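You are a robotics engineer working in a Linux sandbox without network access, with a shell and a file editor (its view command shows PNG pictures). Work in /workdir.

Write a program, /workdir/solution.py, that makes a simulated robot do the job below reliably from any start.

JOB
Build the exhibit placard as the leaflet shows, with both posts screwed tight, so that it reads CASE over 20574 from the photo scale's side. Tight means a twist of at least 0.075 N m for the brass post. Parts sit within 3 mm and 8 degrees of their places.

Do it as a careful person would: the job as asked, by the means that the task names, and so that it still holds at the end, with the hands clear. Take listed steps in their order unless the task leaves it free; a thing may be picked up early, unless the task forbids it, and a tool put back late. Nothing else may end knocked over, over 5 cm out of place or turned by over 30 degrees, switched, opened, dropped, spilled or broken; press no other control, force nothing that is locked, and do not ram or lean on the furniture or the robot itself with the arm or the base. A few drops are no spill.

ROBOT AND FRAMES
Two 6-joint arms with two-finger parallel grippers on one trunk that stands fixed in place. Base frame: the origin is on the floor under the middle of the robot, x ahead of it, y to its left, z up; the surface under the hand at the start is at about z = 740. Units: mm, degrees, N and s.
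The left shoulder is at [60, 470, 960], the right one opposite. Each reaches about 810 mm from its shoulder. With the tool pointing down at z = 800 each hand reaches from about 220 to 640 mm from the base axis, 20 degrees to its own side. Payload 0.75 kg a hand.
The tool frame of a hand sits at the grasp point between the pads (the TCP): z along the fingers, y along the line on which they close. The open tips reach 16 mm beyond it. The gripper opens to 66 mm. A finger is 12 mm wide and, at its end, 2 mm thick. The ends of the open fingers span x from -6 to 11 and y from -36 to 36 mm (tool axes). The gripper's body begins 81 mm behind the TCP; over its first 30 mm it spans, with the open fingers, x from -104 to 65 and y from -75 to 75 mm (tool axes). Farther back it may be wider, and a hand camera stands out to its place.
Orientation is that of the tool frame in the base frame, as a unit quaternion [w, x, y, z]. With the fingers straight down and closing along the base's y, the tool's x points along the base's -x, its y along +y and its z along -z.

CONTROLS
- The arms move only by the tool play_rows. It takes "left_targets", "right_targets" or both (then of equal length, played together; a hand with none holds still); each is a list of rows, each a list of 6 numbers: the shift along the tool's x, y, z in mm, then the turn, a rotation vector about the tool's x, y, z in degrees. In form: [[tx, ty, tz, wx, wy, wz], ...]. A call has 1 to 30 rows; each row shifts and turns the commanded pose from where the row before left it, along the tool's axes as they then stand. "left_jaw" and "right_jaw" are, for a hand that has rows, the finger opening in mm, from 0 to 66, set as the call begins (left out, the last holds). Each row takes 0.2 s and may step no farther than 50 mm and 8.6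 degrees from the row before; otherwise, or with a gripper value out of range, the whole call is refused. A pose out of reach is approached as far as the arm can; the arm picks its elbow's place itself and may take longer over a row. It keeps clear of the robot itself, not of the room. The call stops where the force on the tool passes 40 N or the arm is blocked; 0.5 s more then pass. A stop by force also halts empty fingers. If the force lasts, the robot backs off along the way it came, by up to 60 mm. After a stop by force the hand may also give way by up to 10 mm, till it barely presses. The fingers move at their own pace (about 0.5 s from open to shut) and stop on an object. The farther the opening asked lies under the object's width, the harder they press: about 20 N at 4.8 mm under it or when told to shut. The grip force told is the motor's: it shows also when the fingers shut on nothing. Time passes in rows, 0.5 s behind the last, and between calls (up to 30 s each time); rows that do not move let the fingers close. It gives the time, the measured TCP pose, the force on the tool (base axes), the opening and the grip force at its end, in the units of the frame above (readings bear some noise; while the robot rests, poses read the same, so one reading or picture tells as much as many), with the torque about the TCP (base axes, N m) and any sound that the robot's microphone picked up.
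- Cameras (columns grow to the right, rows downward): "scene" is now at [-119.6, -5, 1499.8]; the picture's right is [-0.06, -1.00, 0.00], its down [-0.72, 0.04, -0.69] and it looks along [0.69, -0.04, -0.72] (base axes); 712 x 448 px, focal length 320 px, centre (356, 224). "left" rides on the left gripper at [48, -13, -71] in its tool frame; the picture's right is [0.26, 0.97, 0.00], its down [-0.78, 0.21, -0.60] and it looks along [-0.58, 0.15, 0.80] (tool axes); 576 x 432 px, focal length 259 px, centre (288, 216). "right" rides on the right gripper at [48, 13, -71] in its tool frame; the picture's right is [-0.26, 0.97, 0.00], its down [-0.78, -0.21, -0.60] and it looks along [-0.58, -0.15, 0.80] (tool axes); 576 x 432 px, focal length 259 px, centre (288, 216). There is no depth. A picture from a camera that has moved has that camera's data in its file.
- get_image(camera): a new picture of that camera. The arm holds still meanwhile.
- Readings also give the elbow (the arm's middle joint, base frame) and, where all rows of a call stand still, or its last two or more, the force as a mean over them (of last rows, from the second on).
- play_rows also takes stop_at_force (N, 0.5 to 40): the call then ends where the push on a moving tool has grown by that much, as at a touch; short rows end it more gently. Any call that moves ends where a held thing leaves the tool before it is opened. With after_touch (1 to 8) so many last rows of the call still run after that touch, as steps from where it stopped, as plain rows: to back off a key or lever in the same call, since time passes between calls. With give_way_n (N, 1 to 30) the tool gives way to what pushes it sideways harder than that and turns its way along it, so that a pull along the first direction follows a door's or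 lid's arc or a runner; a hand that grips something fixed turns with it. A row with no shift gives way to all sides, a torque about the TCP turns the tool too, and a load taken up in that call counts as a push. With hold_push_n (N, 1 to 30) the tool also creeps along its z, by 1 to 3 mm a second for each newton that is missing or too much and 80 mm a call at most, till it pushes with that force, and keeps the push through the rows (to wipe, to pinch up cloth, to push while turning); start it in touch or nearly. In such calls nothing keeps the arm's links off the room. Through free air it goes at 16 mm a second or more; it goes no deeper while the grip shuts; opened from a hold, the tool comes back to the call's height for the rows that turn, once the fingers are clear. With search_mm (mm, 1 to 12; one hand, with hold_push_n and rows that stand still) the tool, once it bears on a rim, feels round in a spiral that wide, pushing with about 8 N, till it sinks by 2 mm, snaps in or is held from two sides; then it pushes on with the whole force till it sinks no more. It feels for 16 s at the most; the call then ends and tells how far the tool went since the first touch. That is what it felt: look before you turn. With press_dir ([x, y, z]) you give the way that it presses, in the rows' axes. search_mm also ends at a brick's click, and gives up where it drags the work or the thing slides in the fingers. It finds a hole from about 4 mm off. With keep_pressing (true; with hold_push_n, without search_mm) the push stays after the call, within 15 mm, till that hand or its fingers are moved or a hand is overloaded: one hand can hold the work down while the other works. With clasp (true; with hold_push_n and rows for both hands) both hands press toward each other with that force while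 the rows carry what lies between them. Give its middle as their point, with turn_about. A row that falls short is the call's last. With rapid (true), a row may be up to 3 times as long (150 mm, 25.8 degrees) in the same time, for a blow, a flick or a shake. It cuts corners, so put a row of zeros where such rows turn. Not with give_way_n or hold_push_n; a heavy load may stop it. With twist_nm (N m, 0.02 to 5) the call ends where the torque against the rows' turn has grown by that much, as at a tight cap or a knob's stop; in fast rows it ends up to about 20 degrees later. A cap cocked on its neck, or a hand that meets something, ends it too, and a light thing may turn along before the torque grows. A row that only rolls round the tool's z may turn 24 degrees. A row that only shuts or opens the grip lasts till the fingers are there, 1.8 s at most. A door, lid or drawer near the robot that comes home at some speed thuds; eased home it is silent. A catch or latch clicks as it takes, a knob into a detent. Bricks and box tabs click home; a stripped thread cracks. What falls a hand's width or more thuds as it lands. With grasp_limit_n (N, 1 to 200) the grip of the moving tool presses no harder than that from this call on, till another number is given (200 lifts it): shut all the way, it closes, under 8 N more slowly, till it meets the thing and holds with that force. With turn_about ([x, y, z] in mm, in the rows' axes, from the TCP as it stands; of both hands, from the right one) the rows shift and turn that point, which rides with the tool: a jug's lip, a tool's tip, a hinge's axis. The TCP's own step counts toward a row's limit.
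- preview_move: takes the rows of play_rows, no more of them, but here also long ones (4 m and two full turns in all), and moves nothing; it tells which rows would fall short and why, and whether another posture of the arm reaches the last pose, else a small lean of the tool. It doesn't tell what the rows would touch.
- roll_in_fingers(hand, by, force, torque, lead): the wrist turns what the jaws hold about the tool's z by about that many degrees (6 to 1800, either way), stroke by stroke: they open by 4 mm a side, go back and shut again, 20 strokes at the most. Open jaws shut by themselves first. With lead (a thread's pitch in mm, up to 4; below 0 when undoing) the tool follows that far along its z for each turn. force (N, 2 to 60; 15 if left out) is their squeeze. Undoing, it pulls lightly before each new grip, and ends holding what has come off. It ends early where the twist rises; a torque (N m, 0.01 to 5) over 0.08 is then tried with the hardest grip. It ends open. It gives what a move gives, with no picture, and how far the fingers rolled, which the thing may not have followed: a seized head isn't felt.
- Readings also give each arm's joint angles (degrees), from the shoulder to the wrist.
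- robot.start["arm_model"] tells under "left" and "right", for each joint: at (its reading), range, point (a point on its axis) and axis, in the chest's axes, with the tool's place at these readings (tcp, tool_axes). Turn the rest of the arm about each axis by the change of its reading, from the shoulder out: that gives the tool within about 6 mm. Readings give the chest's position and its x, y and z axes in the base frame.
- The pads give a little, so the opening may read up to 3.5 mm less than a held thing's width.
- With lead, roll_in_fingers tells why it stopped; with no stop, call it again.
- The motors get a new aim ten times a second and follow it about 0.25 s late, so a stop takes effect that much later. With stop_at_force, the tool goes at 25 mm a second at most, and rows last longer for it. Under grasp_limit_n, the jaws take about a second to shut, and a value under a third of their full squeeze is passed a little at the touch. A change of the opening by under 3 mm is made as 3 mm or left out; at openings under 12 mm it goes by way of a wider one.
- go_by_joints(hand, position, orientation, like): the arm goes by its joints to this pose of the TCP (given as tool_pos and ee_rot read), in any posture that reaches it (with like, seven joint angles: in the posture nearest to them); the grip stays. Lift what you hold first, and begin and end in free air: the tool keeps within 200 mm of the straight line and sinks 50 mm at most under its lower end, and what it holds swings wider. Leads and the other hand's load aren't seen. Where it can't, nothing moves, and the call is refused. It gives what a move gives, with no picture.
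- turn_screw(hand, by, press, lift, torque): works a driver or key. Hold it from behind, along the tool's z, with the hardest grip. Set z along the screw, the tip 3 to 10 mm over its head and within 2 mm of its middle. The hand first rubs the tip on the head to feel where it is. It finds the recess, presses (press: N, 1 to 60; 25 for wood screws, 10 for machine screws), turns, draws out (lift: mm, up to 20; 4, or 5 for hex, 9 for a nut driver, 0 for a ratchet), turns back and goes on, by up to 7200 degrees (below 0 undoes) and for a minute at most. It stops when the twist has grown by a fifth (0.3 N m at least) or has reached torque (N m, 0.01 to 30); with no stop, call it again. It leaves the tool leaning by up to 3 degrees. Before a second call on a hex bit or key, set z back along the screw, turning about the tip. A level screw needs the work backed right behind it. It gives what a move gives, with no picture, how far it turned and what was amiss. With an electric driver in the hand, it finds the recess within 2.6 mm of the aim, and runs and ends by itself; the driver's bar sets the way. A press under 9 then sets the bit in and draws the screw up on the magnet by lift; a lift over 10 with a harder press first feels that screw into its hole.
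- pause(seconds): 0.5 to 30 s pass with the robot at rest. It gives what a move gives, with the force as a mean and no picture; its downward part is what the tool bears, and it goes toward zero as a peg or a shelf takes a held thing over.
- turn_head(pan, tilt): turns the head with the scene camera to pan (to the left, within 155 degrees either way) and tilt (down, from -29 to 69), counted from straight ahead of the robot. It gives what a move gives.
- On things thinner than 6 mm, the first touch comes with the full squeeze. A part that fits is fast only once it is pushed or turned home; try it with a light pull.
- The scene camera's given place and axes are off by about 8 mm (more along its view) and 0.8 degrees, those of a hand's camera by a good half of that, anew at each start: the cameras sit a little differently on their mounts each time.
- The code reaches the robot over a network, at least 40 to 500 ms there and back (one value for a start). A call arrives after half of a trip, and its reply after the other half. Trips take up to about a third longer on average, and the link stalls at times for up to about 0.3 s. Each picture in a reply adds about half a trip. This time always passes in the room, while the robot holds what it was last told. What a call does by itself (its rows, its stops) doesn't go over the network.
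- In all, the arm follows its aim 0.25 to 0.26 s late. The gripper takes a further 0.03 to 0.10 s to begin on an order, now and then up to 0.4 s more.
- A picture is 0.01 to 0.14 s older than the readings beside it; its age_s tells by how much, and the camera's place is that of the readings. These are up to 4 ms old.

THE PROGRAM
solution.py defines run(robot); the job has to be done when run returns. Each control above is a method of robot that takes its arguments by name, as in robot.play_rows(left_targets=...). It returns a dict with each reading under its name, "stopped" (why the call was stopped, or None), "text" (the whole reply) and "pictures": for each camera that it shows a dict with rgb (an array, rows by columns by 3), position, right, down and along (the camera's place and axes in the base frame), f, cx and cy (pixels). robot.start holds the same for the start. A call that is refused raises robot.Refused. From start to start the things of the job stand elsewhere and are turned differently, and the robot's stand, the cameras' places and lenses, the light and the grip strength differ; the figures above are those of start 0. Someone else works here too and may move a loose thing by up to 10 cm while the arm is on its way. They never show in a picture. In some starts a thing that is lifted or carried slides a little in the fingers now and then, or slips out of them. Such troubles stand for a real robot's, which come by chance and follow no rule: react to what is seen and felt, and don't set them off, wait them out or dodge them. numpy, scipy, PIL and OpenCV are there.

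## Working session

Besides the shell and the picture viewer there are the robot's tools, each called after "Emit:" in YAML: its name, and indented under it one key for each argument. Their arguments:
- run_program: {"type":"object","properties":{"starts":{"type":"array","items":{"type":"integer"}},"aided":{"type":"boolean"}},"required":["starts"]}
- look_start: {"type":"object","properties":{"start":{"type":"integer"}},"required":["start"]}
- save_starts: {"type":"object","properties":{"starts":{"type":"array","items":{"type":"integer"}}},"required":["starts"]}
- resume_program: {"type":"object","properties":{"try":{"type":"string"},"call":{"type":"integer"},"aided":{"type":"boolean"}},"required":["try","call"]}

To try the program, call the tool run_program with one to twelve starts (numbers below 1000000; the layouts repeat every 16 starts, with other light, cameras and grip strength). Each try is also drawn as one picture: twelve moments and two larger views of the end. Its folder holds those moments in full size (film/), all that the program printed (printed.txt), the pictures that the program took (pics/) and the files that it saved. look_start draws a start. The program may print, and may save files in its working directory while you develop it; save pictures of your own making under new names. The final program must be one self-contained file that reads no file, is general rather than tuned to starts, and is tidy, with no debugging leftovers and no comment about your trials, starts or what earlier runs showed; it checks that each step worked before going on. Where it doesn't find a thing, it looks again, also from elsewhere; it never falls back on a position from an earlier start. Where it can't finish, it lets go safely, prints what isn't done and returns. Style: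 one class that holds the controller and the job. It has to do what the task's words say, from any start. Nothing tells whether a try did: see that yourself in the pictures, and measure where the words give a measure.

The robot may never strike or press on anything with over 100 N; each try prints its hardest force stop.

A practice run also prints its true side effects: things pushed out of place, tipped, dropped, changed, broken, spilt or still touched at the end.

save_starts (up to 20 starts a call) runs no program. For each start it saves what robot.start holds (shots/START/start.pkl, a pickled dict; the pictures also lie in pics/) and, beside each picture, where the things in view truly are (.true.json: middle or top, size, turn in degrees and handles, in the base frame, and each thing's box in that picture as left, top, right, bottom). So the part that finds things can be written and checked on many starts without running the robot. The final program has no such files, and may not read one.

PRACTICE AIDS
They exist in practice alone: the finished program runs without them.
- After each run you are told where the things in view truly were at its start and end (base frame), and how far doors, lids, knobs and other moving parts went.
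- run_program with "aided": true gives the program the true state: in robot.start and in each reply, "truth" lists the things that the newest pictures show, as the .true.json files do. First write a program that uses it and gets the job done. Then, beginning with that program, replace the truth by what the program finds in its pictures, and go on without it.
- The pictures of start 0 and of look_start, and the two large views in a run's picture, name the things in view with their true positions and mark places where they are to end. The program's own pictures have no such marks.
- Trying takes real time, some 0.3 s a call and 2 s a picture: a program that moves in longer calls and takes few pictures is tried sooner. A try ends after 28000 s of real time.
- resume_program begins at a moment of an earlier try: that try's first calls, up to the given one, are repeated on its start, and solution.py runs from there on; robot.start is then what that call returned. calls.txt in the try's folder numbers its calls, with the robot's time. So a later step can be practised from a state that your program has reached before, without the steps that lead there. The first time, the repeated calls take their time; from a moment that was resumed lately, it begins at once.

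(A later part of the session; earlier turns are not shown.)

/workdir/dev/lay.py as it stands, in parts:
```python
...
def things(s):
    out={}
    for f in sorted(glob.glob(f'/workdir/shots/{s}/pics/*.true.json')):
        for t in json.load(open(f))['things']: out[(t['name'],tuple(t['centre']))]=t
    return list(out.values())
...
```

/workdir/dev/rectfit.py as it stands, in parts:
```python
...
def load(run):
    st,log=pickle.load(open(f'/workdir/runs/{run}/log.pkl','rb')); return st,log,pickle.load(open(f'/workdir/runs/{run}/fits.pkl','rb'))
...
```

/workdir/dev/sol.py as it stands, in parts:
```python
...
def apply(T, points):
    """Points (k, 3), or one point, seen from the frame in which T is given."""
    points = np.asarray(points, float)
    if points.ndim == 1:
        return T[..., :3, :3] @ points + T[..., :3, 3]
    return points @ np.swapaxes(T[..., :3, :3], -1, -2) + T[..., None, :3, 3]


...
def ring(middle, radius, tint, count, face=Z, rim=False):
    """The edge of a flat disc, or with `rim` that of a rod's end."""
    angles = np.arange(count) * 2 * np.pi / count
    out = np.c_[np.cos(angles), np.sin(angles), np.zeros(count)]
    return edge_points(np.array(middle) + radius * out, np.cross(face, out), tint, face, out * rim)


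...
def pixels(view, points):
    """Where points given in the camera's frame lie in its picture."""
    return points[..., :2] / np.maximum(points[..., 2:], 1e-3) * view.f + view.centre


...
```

```bash
cd /workdir && cat dev/devlib.py dev/e9.py dev/build.py dev/show.py dev/crop.py dev/lay.py dev/offplan.py; grep -h PECK runs/015_start[38]/notes.txt | cut -c1-170
```

```text
# ======== development only
import pickle,traceback,time
np.set_printoptions(precision=2,suppress=True,linewidth=160)
KIND={'placard base':'base','letter rail':'rail','title bar':'title','photo scale':'scale','brass post':'post','number tile':'number','letter tile':'letter'}
class Logged:
    def __init__(s,robot): s.robot=robot; s.start=robot.start; s.Refused=robot.Refused; s.log=[]; s.notes=[]; s.n=0
    def __getattr__(s,name):
        f=getattr(s.robot,name)
        def g(**a):
            try: r=f(**a)
            except s.Refused as e: s.log.append((name,a,{'refused':str(e)})); s.notes.append((len(s.log),'REFUSED %s %s'%(name,e))); raise
            s.log.append((name,a,r))
            if 'text' in r and name!='get_image':
                extra=[l for l in r['text'].split('\n') if l.strip() and not any(l.startswith(k) for k in ('stops so far','clock','left_','right_','chest','head','truth','left joints','right joints'))]
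                if extra: s.notes.append((len(s.log),'   <%s> '%name+' | '.join(extra)[:400]))
            return r
        return g
class Dev(PlacardBuilder):
    def __init__(s,robot):
        super().__init__(Logged(robot)); s.fits=[]; s.these=[]; s.lastfit=None; s.t0=time.process_time()
    def say(s,*a): s.robot.notes.append((len(s.robot.log),' '.join(str(np.round(x,2)) if isinstance(x,(float,np.ndarray,np.floating)) else str(x) for x in a)))
    def picture(s,arm=None):
        v=super().picture(arm); v.n=len(s.robot.log); return v
    def match(s,view,T,edges,cover):
        f=super().match(view,T,edges,cover); s.lastfit=f; s.these.append(f)
        if f: s.fits.append(dict(n=view.n,uv=f.uv,agrees=f.agrees,share=f.share,T=T@twist(f.change),kind=getattr(s,'tracking',None),f=view.f,centre=view.centre))
        return f
    def track(s,view,part,*a,**k):
        s.tracking=part.kind; s.these=[]; was=part.strayed; part.strayed=False
        r=super().track(view,part,*a,**k); s.tracking=None
        if r is not None: s.say('   track',view.arm.hand[0] if view.arm else 's',part.kind,part.number,r,'STRAYED' if part.strayed else '',*[('%.2f n%d s%.0f %s'%(f.share,f.count,f.surprise,np.round(f.change,1)) if f else '-') for f in s.these])
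        if len(s.these)>1 and s.these[1] and not part.strayed and r: s.fits.pop()
        elif len(s.these)>1 and s.these[0] and s.these[1]: s.fits.pop(-2)
        part.strayed|=was
        return r
    def dump(s):
        s.say('cpu',time.process_time()-s.t0,'clock',s.reading['clock'])
        pickle.dump((s.robot.start,s.robot.log),open('log.pkl','wb')); pickle.dump(s.fits,open('fits.pkl','wb'))
        open('notes.txt','w').write(''.join('%d %s\n'%n for n in s.robot.notes))
    def from_truth(s,truth,sig=(1,1,.2,.1,.1,1)):
        for t in truth:
            k=KIND.get(t['name'])
            if k: s.new_part(k,shift(t['centre'][0],t['centre'][1],t['foot_top_z'][0])@turn(Z,t['yaw']),(2,2,.5,2,2,.1) if k=='post' else sig)
    def of(s,kind): return [p for p in s.parts if p.kind==kind]
    def jump(s,arm,T,jaw=None):
        q=s.joints_for(arm,T); n=int(abs(q-arm.q).max()/5)+3
        return s.follow(arm,arm.q+(q-arm.q)*((1-np.cos(np.arange(1,n+1)*np.pi/n))/2)[:,None],jaw=jaw,rest=2)
    def cal(s):
        for arm in s.arms.values():
            s.sync(arm); s.jump(arm,shift(330,480*SIDE[arm.hand],1020)@DOWN)
        for arm in s.arms.values():
            s.jump(arm,shift(480,430*SIDE[arm.hand],1130)@turn(Y,-75)@DOWN)
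            for g in (66,46,26):
                s.set_jaw(arm,g); s.say('fingers',s.find_fingers(arm),s.lastfit and s.lastfit.share)
            s.jump(arm,shift(330,480*SIDE[arm.hand],1020)@DOWN,jaw=66)
def guarded(robot,f):
    b=Dev(robot)
    try: f(b)
    except Exception: b.say(traceback.format_exc()); print(traceback.format_exc()[-600:])
    finally: b.dump()
def status(b,arm,tag):
    r=b.reading; h=arm.hand
    b.say(tag,'t',r['clock'],'F',r[h+'_force'],'T',r[h+'_ft_torque'],'gap',arm.gap,r[h+'_grasp_force'])
def truth(b,name,near):
    T=[t for t in b.robot.log[-1][2].get('truth',[]) if t['name']==name]
    if T: t=min(T,key=lambda t:norm(np.array(t['centre'])-near)); b.say('   truth',{k:v for k,v in t.items() if k not in('box','name','size')})
def blocks(b,T):
    for t in T:
        if t['name'] in('tile block','post block'):
            x,y,z=t['size']; b.blocks.append(moved(shift(*t['centre'][:2],TABLE)@turn(Z,t['yaw']),boxes((-x/2,x/2,-y/2,y/2,0,z))))
def tr(b,part):
    T=[t for t in b.robot.log[-1][2].get('truth',[]) if KIND.get(t['name'])==part.kind]
    if T:
        W=b.where(part); c=apply(W,part.shape.solid[0][0,:3,3]); t=min(T,key=lambda t:norm(np.array(t['centre'])-c)); b.say('   truth',t['centre'],'yaw',t['yaw'],'tilt',t['tilt'],t['foot_top_z'],'est',c,'%.0f %.0f'%(heading(W),tilt(W)))
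def _peck(s,arm,seat,aim):
    h=PlacardBuilder.peck(s,arm,seat,aim); tr(s,arm.held); s.say('PECK',arm.held.kind,'aim',np.array(aim,float),'hover',s.hov[:3],'felt',s.felt[:3],'seen',s.offset(arm.held,seat),'F',arm.force); return h
def _lower(s,arm,seat,*a,**k):
    s.hov=s.offset(arm.held,seat); h=PlacardBuilder.lower(s,arm,seat,*a,**k); s.felt=s.offset(arm.held,seat); return h
Dev.peck=_peck; Dev.lower=_lower
def start(b):
    b.from_truth(b.robot.start['truth']); blocks(b,b.robot.start['truth']); b.cal()
    base=b.of('base')[0]
    for arm in b.arms.values():
        b.park(b.other(arm))
        for k,(d,x) in enumerate((((260,320),0),((180,240),-90*SIDE[arm.hand]))):
            b.track(b.look([arm],apply(b.where(base),[x,0,20]),[base],d),base)
    return base,b.arms['left'],b.arms['right']
def posts(b):
    base,L,R=start(b)
    post=min(b.of('post'),key=lambda p:norm(b.where(p)[:2,3]-[60,-470]))
    for k in range(2):
        v=b.look([R],apply(b.where(post),[0,0,70]),b.of('post'),(150,200),elevation=(30,55))
        for p in b.of('post'): b.track(v,p,.5)
    seat=Record(parent=base,T=shift(HOLE,ROW,PLATE-4),depth=4)
    arm=b.fetch(post,seat)
    b.travel(R,shift(330,0,900)@turn(Z,70)@inv(post.link.value))
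    for k,(z,d,e) in enumerate(((20,(95,110),(-8,8)),(100,(110,130),(-5,25)),(20,(95,110),(10,25)))):
        P=apply(b.where(post),[0,0,z]); cam=shift(*P)@turn(Z,(130,110,150)[k])@turn(Y,90-np.mean(e))@shift(z=np.mean(d))@DOWN
        T=[cam@turn(Z,a)@turn(X,-22)@inv(L.mount.value) for a in range(0,360,15)]; q=b.joints_for(L,np.array(T)); c=np.minimum(joint_room(q),8)+np.minimum(b.room(L,q,OPEN),25)-tilt(np.array(T)@DOWN)/10
        b.say('view',joint_room(q)[c.argmax()],b.room(L,q,OPEN)[c.argmax()])
        if joint_room(q)[c.argmax()]>0 and b.room(L,q,OPEN)[c.argmax()]>10:
            b.travel(L,T[c.argmax()],OPEN); v=b.picture(L); b.say('cam',list(np.round(untwist(inv(b.camera(v)[0])@b.where(post)),3)))
    b.park(L)
    b.travel(arm,b.over(arm,seat,34)); b.check_hold(arm,base)
    b.peck(arm,seat,(0,-8)); b.rests_at(post,seat,4); b.say('after',b.offset(post,seat))
    for k in range(12):
        h=b.peck(arm,seat,(0,0))
        if h>2: b.rests_at(post,seat,4)
        elif k>=4: break
    else: return
    b.let_go(arm,base); b.track(b.picture(arm),post,.5); tr(b,post); b.say('released',b.offset(post,seat))
    axis=lambda:shift(*apply(b.where(base),[HOLE,ROW,PLATE]))
    G=lambda j7,up=0:b.tool_at(arm,np.r_[b.joints_for(arm,axis()@shift(z=76+up)@DOWN)[:5],j7])
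    b.travel(arm,G(-160,70),50); v=b.picture(arm); b.track(v,base); b.track(v,post,.5); tr(b,post); b.say('above',b.offset(post,seat))
    def stroke(j7,by,nm):
        b.follow(arm,b.eased([arm.q,b.joints_for(arm,G(j7,max(5,b.where(arm)[2,3]-G(0)[2,3])))],1.5),jaw=28)
        b.line(arm,G(j7,5)); b.say('settle',b.settle(arm,G(j7),np.zeros(3),within=.8))
        b.set_jaw(arm,0,4); status(b,arm,'grip'); j0=arm.q[5]
        ok=b.command(arm,[arm.command@turn(Z,by)@shift(z=by/300)],twist_nm=nm); status(b,arm,'turned %s %.0f nm %.2f'%(ok,arm.q[5]-j0,nm))
        b.set_jaw(arm,28,3); v=b.picture(arm); tr(b,post); b.loosen(base.link,[1,1,0,0,0,.3]); b.loosen(post.link,[.1,.1,.8,.3,.3,0]); b.track(v,base,.5,NUDGED); b.track(v,post,.5); b.say('stroke',b.offset(post,seat)); tr(b,base)
        return ok
    for k in range(8):
        if not stroke(-160,235,.05) and k>3: break
    for nm in (.05,.07,.09,.11,.13,.16): stroke(-20,32,nm)
    b.line(arm,b.where(arm)@shift(z=-70))
def tiles(b):
    base,L,R=start(b)
    for i,tile in enumerate(sorted(b.of('number'),key=lambda p:b.where(p)[0,3])):
        try:
            b.track(b.look([L],apply(b.where(tile),[0,0,25]),[tile],(160,220),elevation=(35,65)),tile,.5,NUDGED)
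            seat=Record(parent=base,T=shift(PITCH*(i-2),ROW,PLATE-SLOT),depth=SLOT)
            arm=b.fetch(tile,seat); tr(b,tile)
            b.travel(arm,b.over(arm,seat,40)); b.check_hold(arm,base)
            for k in range(8):
                h=b.peck(arm,seat,(0,0))
                if h>6: b.rests_at(tile,seat,SLOT)
                elif k>=2: break
            else: return
            b.let_go(arm,base); b.track(b.picture(arm),tile,.5); tr(b,tile); b.say('released',b.offset(tile,seat))
        except Setback as e:
            b.say('SETBACK',e)
            if L.held or R.held: return
def exp(b):
    x=[t for t in b.robot.start['truth'] if t['name']=='placard base'][0]['centre'][0]
    (posts if x in(445,448,443) else tiles)(b)
def run(robot): guarded(robot,exp)
import sys,glob
files=sorted(glob.glob('/workdir/src/*.py'))
src=''.join(open(f).read() for f in files)
if len(sys.argv)>1:
    src+='\n'+open('/workdir/dev/devlib.py').read()+'\n'
    for f in sys.argv[1:]: src+=open(f).read()
open('/workdir/solution.py','w').write(src)
open('/workdir/dev/sol.py','w').write(src)
# python3 dev/show.py RUN n1,n2,.. | a-b  [cols] [scale]: pictures with their fits
import sys,pickle,numpy as np,cv2
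run=sys.argv[1]; st,log=pickle.load(open(f'/workdir/runs/{run}/log.pkl','rb')); fits=pickle.load(open(f'/workdir/runs/{run}/fits.pkl','rb'))
if '-' in sys.argv[2]: a,b=map(int,sys.argv[2].split('-')); ns=[n for n in range(a,min(b,len(log))+1) if log[n-1][0]=='get_image']
else: ns=list(map(int,sys.argv[2].split(',')))
cols=int(sys.argv[3]) if len(sys.argv)>3 else 3; k=float(sys.argv[4]) if len(sys.argv)>4 else 1; ims=[]
for n in ns:
    name,a,r=log[n-1]; im=cv2.resize(r['pictures'][a['camera']]['rgb'][:,:,::-1],None,fx=k,fy=k,interpolation=cv2.INTER_CUBIC)
    for f in fits:
        if f['n']==n and len(sys.argv)<6:
            for u,i in zip(((f['uv']+.5)*k-.5)[::1 if k>=1 else 2],f['agrees'][::1 if k>=1 else 2]): cv2.circle(im,tuple(np.round(u*8).astype(int).tolist()),4,(0,255,0) if i else (255,0,255),-1,cv2.LINE_AA,3)
    if a['camera']!='scene': im=np.ascontiguousarray(im[::-1,::-1])
    cv2.putText(im,f"{n} {a['camera']}",(4,14),0,.5,(0,255,255)); ims.append(im)
h=max(i.shape[0] for i in ims); w=max(i.shape[1] for i in ims); W=np.zeros((h*((len(ims)+cols-1)//cols),w*min(cols,len(ims)),3),np.uint8)
for i,im in enumerate(ims): W[i//cols*h:,i%cols*w:][:im.shape[0],:im.shape[1]]=im
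cv2.imwrite('/workdir/v/a.png',W); print(ns)
# python3 dev/crop.py x0,y0,x1,y1 scale cols RUN:n,n RUN:n ...
import sys,pickle,numpy as np,cv2
x0,y0,x1,y1=map(int,sys.argv[1].split(',')); k=float(sys.argv[2]); cols=int(sys.argv[3]); ims=[]
for spec in sys.argv[4:]:
    run,ns=spec.split(':'); st,log=pickle.load(open(f'/workdir/runs/{run}/log.pkl','rb')); fits=pickle.load(open(f'/workdir/runs/{run}/fits.pkl','rb'))
    for n in map(int,ns.split(',')):
        name,a,r=log[n-1]; im=cv2.resize(r['pictures'][a['camera']]['rgb'][y0:y1,x0:x1,::-1],None,fx=k,fy=k,interpolation=cv2.INTER_CUBIC)
        im=((im/255.)**.75*255).astype(np.uint8)
        for f in fits:
            if f['n']==n:
                for u,i in zip((f['uv']-[x0,y0]+.5)*k-.5,f['agrees']): cv2.circle(im,tuple(np.round(u*8).astype(int).tolist()),7,(0,255,0) if i else (255,0,255),-1,cv2.LINE_AA,3)
        if a['camera']!='scene': im=np.ascontiguousarray(im[::-1,::-1])
        cv2.putText(im,f"{run[4:]} {n}",(4,14),0,.5,(0,255,255)); ims.append(im)
h=max(i.shape[0] for i in ims); w=max(i.shape[1] for i in ims); W=np.zeros((h*((len(ims)+cols-1)//cols),w*min(cols,len(ims)),3),np.uint8)
for i,im in enumerate(ims): W[i//cols*h:,i%cols*w:][:im.shape[0],:im.shape[1]]=im
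cv2.imwrite('/workdir/v/a.png',W)
import json,numpy as np,glob
def things(s):
    out={}
    for f in sorted(glob.glob(f'/workdir/shots/{s}/pics/*.true.json')):
        for t in json.load(open(f))['things']: out[(t['name'],tuple(t['centre']))]=t
    return list(out.values())
if __name__=='__main__':
  for s in range(16):
    T=things(s); g=lambda n:[t for t in T if t['name']==n]
    B=g('placard base')[0]; a=np.radians(B['yaw']); ex=np.array([np.cos(a),np.sin(a)]); ey=np.array([-ex[1],ex[0]]); c=np.array(B['centre'][:2])
    d=lambda p:'%d/%d'%(np.hypot(p[0]-60,p[1]-470),np.hypot(p[0]-60,p[1]+470))
    f=lambda t:'(%d,%d,%d)%s'%(t['centre'][0],t['centre'][1],t['yaw'],d(t['centre']))
    print(s,'base',f(B),'holes',d(c-138*ex+20*ey),d(c+138*ex+20*ey),'posts',[f(t) for t in g('brass post')],'title',[f(t) for t in g('title bar')],'rail',[f(t) for t in g('letter rail')],'ntiles',len(g('number tile'))+len(g('letter tile')),'far',max(min(map(int,d(t['centre']).split('/'))) for t in g('number tile')+g('letter tile')))
  print({t['name'] for s in range(16) for t in things(s)})
# plans every step of every layout without the robot
import sys,pickle,time; sys.path.insert(0,'/workdir/dev')
from sol import *
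from lay import things
class Fake:
    Refused=Exception
    def __init__(s,st): s.start=st
def seats(base,rail):
    S=lambda p,x,y,z,d:Record(parent=p,T=shift(x,y,z),depth=d)
    return S
for n in map(int,sys.argv[1:]) if len(sys.argv)>1 else range(16):
    b=Dev(Fake(pickle.load(open(f'/workdir/shots/{n}/start.pkl','rb')))); T=things(n); b.from_truth(T); t0=time.process_time()
    blocks(b,T)
    base=b.of('base')[0]; rail=b.of('rail')[0]; out=[]
    S=lambda p,x,y,z,d:Record(parent=p,T=shift(x,y,z),depth=d)
    posts=sorted(b.of('post'),key=lambda p:-b.where(p)[1,3]); rng=np.random.default_rng(n)
    jobs=[(p,S(base,s*HOLE,ROW,PLATE-4,4)) for p,s in zip(posts,(-1,1))]
    jobs+=[(p,S(base,PITCH*(i-2),ROW,PLATE-SLOT,SLOT)) for p,i in zip(b.of('number'),rng.permutation(5))]
    jobs+=[(rail,S(base,0,ROW,PLATE+42,80))]
    jobs+=[(p,S(rail,PITCH*(i-1.5),0,8,SLOT)) for p,i in zip(b.of('letter'),rng.permutation(4))]
    jobs+=[(b.of('title')[0],S(base,0,ROW,PLATE+112,10))]
    for part,seat in jobs:
        txt=part.kind[0]+':'
        for k in range(4):
            try: h=b.plan(part,b.where(seat.parent)@seat.T@part.shape.spins,seat.depth+12)
            except Setback as e: txt+='FAIL'; break
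            lean=np.degrees(np.arccos(-h.grip[2,2]))*(1 if h.grip[2,0]>0 else -1)
            txt+='%s%d/%+.0f/%.0f'%(h.arm.hand[0].upper(),h.width,lean,norm(untwist(inv(h.grip)@h.approach)[3:])*(part.kind!='post'))
            if h.station is None: txt+='(%.1f,%.1f)'%(h.take,h.give); break
            txt+='(%.1f)>'%h.take
            if part.kind=='post':
                q=b.joints_for(h.arm,h.station@h.grip); h.arm.q=q; b.attach(part,h.arm,inv(h.grip),[1]*6); h.arm.gap=12
                if joint_room(q)<5: txt+='!!'
            else: b.attach(part,None,h.station,[1]*6); txt+='%d,%d>'%tuple(h.station[:2,3])
        b.attach(part,seat.parent,seat.T@shift(z=-6*(part.kind=='post')),[1]*6); out.append(txt)
    print(n,' '.join(out),'cpu %.0f'%(time.process_time()-t0))
54 PECK number aim [0. 0.] hover [ 1.2   0.96 14.45] felt [-0.17  0.44 -0.13] seen [-0.43  0.4   0.39  0.11 -0.21 -0.13] F [ 1.2 -1.7 10.6]
66 PECK number aim [0. 0.] hover [-0.08  0.82 13.73] felt [-0.41  0.43  0.03] seen [-0.51  0.28  0.43 -0.07  0.12  0.11] F [-5.9  7.3  8.5]
78 PECK number aim [0. 0.] hover [-0.21 -0.42 12.36] felt [-0.56  0.18  0.09] seen [-0.67 -0.01  0.23  0.01 -0.17  0.04] F [-7.9 10.2  7. ]
106 PECK number aim [0. 0.] hover [-1.04 -0.76 13.27] felt [ 0.06  0.01 -1.9 ] seen [ 0.07  0.01 -1.86 -0.32 -0.06 -0.22] F [-2.8  5.1  8.3]
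118 PECK number aim [0. 0.] hover [-1.21 -1.1  12.61] felt [ 0.42  0.44 -2.04] seen [ 0.3   0.46 -1.85 -0.28  0.01 -0.03] F [-2.   4.6  9.2]
127 PECK number aim [0. 0.] hover [-0.58 -0.05 13.48] felt [ 0.27  0.28 -1.96] seen [ 0.19  0.18 -1.94 -0.04  0.04  0.14] F [-0.2  1.6  8.9]
171 PECK number aim [0. 0.] hover [ 0.49  0.21 13.12] felt [-1.1   1.18  8.49] seen [-1.18  1.13  8.62  0.    0.36  0.14] F [-5.7 -6.7  8.6]
183 PECK number aim [0. 0.] hover [ 1.13 -1.02 13.79] felt [-0.08  0.64 -1.12] seen [-0.21  0.43 -1.29 -0.02  0.08  0.1 ] F [-0.7 -2.3 10.9]
193 PECK number aim [0. 0.] hover [-1.28  1.35 12.66] felt [-0.3  -0.09  6.62] seen [-0.37 -0.15  6.22 -0.06  0.58 -0.31] F [ 0.9 -1.7  2.4]
202 PECK number aim [0. 0.] hover [-1.    0.61 15.01] felt [-2.34  1.8  13.01] seen [-2.45  1.72 12.65  0.26  0.79  0.12] F [-1.6 -2.2  8.7]
214 PECK number aim [0. 0.] hover [ 0.36  0.25 14.82] felt [-0.5   0.91 -0.23] seen [-0.09  0.67 -0.89  0.27  0.24 -0.37] F [-4.5 -4.8  4.8]
54 PECK number aim [0. 0.] hover [ 0.75 -0.31 13.64] felt [ 0.    1.01 -1.93] seen [-0.13  0.69 -1.76 -0.13  0.04  0.  ] F [-1.   2.2 10.2]
64 PECK number aim [0. 0.] hover [ 0.43  0.2  13.39] felt [0.28 0.72 8.89] seen [ 0.04  0.57  8.69 -0.13 -0.04 -0.05] F [-1.2  4.5 11.1]
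76 PECK number aim [0. 0.] hover [ 1.43  0.11 14.48] felt [-0.01  0.96 -0.92] seen [-0.38  0.68 -1.02 -0.01  0.14  0.01] F [-2.8  2.7 12.6]
104 PECK number aim [0. 0.] hover [ 0.2   0.13 13.48] felt [ 0.1  -0.13 -1.99] seen [ 0.37 -0.03 -2.15  0.08  0.09 -0.3 ] F [-1.8  2.   8.7]
116 PECK number aim [0. 0.] hover [-0.24  0.49 12.71] felt [ 0.83  1.3  -2.25] seen [ 1.1   1.01 -2.41  0.21 -0.2  -0.13] F [ 0.2  1.2 11.3]
129 PECK number aim [0. 0.] hover [-0.5  -0.41 14.1 ] felt [ 0.99  1.26 -2.28] seen [ 1.14  0.89 -2.45  0.13 -0.3  -0.12] F [-1.9  2.2 12.6]
159 PECK number aim [0. 0.] hover [-0.27 -0.43 13.64] felt [ 1.11  0.51 -2.53] seen [ 1.1   0.46 -2.44 -0.13 -0.25 -0.32] F [ 1.1 -0.4 11. ]
171 PECK number aim [0. 0.] hover [ 1.18 -0.13 12.49] felt [-0.04  0.41 -2.49] seen [ 0.01  0.28 -2.33 -0.09 -0.08 -0.16] F [-0.7 -0.5  8.1]
182 PECK number aim [0. 0.] hover [-0.17 -0.33 13.  ] felt [ 0.54  0.59 -2.3 ] seen [ 0.57  0.37 -2.28 -0.05 -0.02  0.14] F [-2.1  1.   8.3]
208 PECK number aim [0. 0.] hover [ 0.25  0.3  13.75] felt [ 0.57 -0.02 -2.13] seen [ 0.5  -0.05 -1.77 -0.19 -0.25 -0.13] F [-0.2 -0.5 10. ]
218 PECK number aim [0. 0.] hover [ 0.13  0.07 13.82] felt [ 0.41 -0.18 -1.88] seen [ 0.47 -0.14 -1.79 -0.08 -0.29  0.12] F [-5.3  6.8  4. ]
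231 PECK number aim [0. 0.] hover [ 0.09  1.44 15.26] felt [ 0.67  0.13 -2.01] seen [ 0.71 -0.04 -1.96 -0.04 -0.28 -0.05] F [-1.7  2.6  8.8]
276 PECK number aim [0. 0.] hover [-0.07 -0.01 13.59] felt [ 0.89  0.41 -1.97] seen [ 0.41  0.29 -1.84 -0.   -0.17 -0.3 ] F [-7.7 10.4  4.7]
288 PECK number aim [0. 0.] hover [-0.12 -0.5  13.41] felt [ 0.81  1.38 -2.09] seen [ 0.35  1.12 -1.95  0.01 -0.27 -0.16] F [ 3.2 -1.  10.1]
300 PECK number aim [0. 0.] hover [-0.5  -1.12 13.39] felt [ 0.37  0.23 -2.02] seen [ 0.07  0.02 -2.02 -0.32 -0.21 -0.02] F [-6.2  7.6  6.1]
```

```bash
cd /workdir && rm -f v/*.png && python3 dev/show.py 015_start0 31,33,36,38,42,45 3 1 && cp v/a.png v/b.png && python3 dev/show.py 015_start7 31,33,36 3 1
```

```text
[31, 33, 36, 38, 42, 45]
[31, 33, 36]
```

View /workdir/v/b.png

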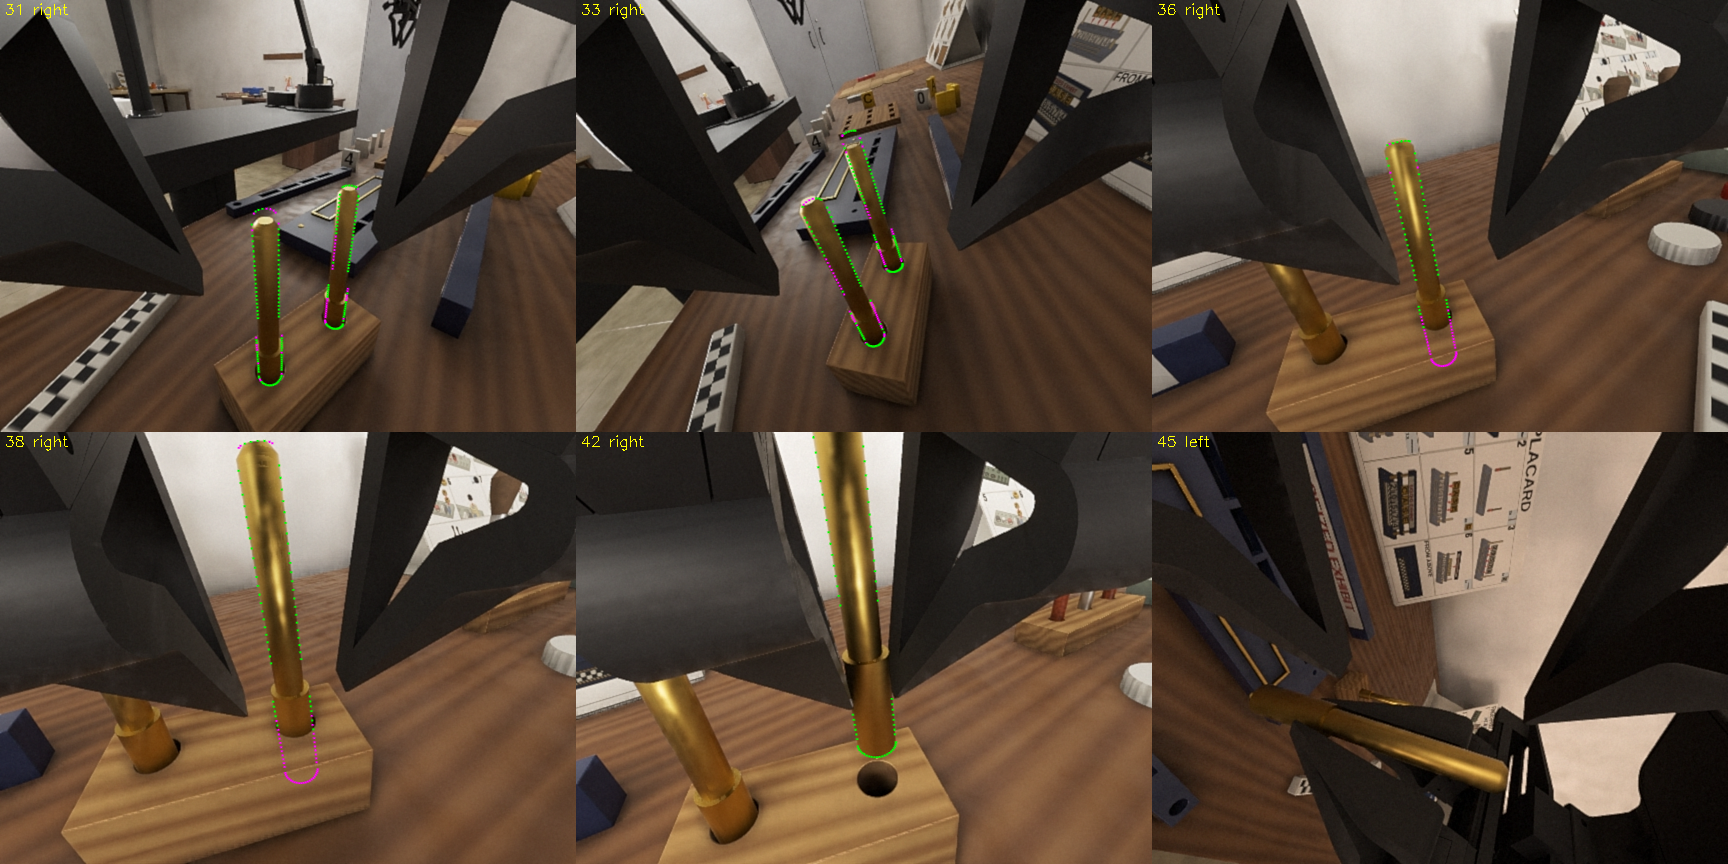

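View /workdir/v/a.png

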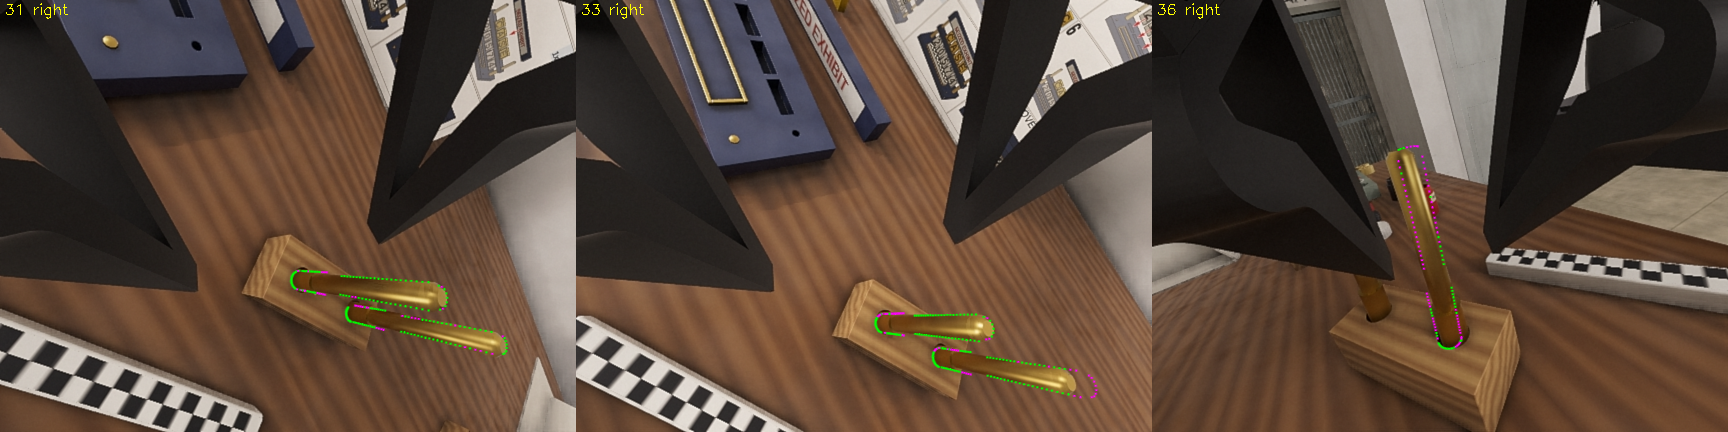

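```bash
cd /workdir && rm -f v/*.png && python3 dev/crop.py 200,40,500,210 5 1 015_start0:45 && python3 - <<'E'
import sys; sys.path.insert(0,'dev')
from lay import things
for t in things(0):
    if t['name'] not in('number tile','letter tile'): print({k:v for k,v in t.items() if k!='box'})
print({t['name'] for s in range(16) for t in things(s)})
E
```

```text
{'name': 'placard base', 'centre': [445.0, -22.0, 754.0], 'size': [320.0, 110.0, 29.0], 'yaw': -96.0, 'tilt': 0, 'foot_top_z': [740.0, 769.0]}
{'name': 'letter rail', 'centre': [303.0, -11.0, 749.0], 'size': [304.0, 24.0, 18.0], 'yaw': -103.0, 'tilt': 0, 'foot_top_z': [740.0, 758.0]}
{'name': 'title bar', 'centre': [580.0, -52.0, 758.0], 'size': [304.0, 22.0, 36.0], 'yaw': -94.0, 'tilt': 0, 'foot_top_z': [740.0, 776.0]}
{'name': 'photo scale', 'centre': [366.0, -392.0, 748.0], 'size': [200.0, 24.0, 16.0], 'yaw': 109.0, 'tilt': 0, 'foot_top_z': [740.0, 756.0]}
{'name': 'brass post', 'centre': [495.0, -272.0, 812.0], 'size': [16.0, 16.0, 132.0], 'yaw': -105.0, 'tilt': 2, 'foot_top_z': [746.0, 878.0]}
{'name': 'brass post', 'centre': [479.0, -330.0, 812.0], 'size': [16.0, 16.0, 132.0], 'yaw': -105.0, 'tilt': 2, 'foot_top_z': [746.0, 878.0]}
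{'name': 'tile block', 'centre': [450.0, 315.0, 748.0], 'size': [180.0, 160.0, 16.0], 'yaw': -90.0, 'tilt': 0, 'foot_top_z': [740.0, 756.0]}
{'number tile', 'brass post', 'letter tile', 'letter rail', 'tile block', 'photo scale', 'post block', 'placard base', 'title bar'}
```

View /workdir/v/a.png

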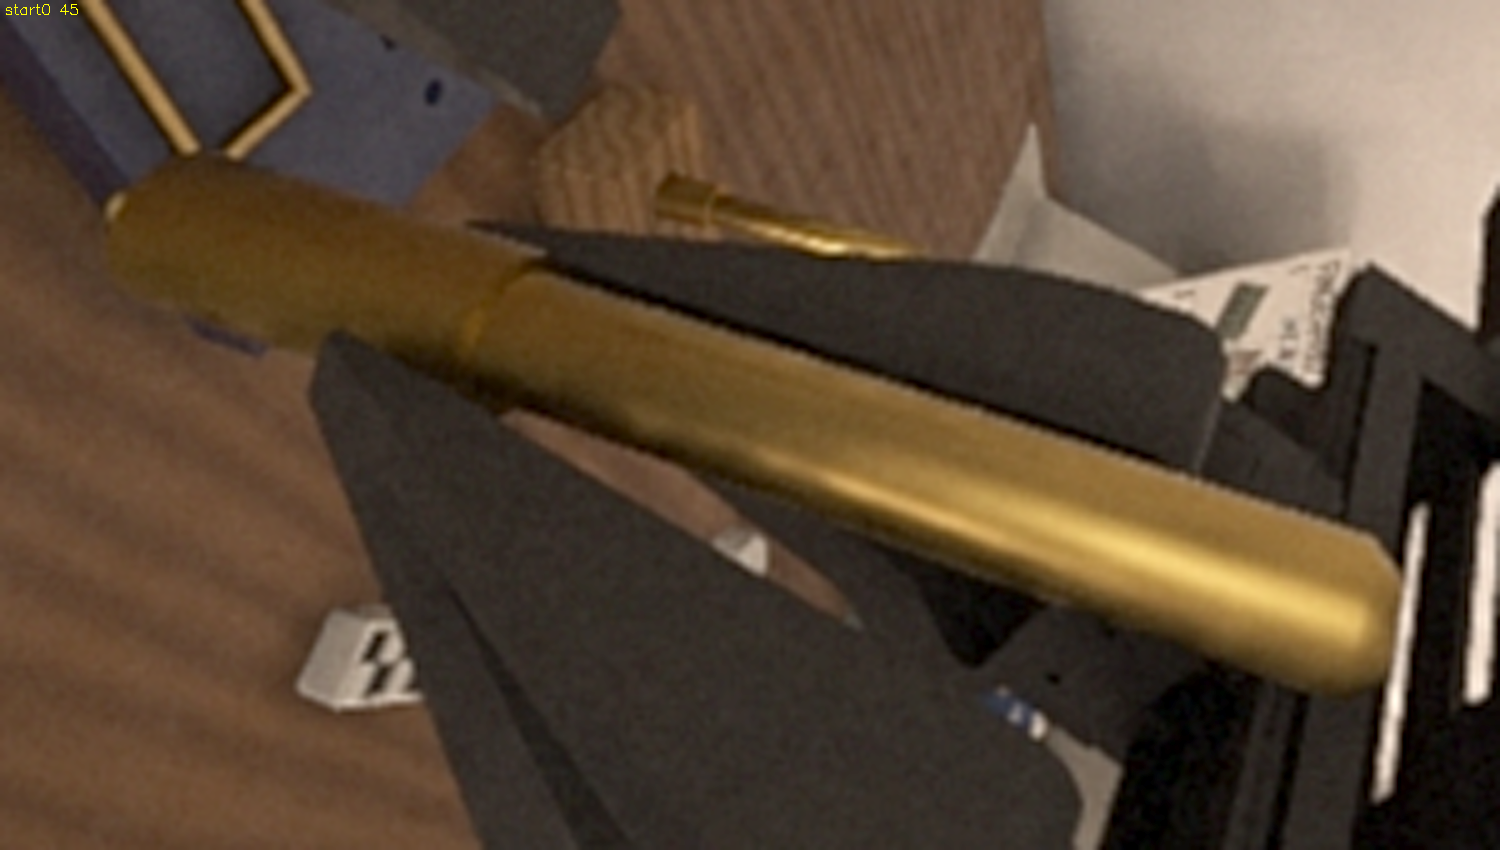

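```bash
cd /workdir && rm -f v/*.png && cat > dev/prof.py <<'E'
import sys,pickle; sys.path.insert(0,'/workdir/dev')
from sol import *
ims=[]
for run,n in (('015_start0',38),('015_start0',42)):
    st,log=pickle.load(open(f'/workdir/runs/{run}/log.pkl','rb')); fits=pickle.load(open(f'/workdir/runs/{run}/fits.pkl','rb'))
    f=[f for f in fits if f['n']==n and f['kind']=='post'][-1]; name,a,r=log[n-1]; k=5
    im=cv2.resize(r['pictures'][a['camera']]['rgb'][:,:,::-1],None,fx=k,fy=k,interpolation=cv2.INTER_CUBIC); im=((im/255.)**.75*255).astype(np.uint8)
    v=Record(f=f['f'],centre=f['centre'])
    for z,rr in ((8,8),(30,8),(50,8),(50,6),(128,6),(132,4)):
        for u in pixels(v,apply(f['T'],ring(z*Z,rr,0,40)[:,:3])): cv2.circle(im,tuple(np.round(((u+.5)*k-.5)*8).astype(int).tolist()),8,(255,0,0),-1,cv2.LINE_AA,3)
    ims.append(np.ascontiguousarray(im[::-1,::-1][:1750,1150:1650]))
W=np.hstack([np.hstack([i[:875],i[875:]]) for i in ims]); cv2.imwrite('/workdir/v/a.png',W)
E
python3 dev/prof.py
```

```text
(no output)
```

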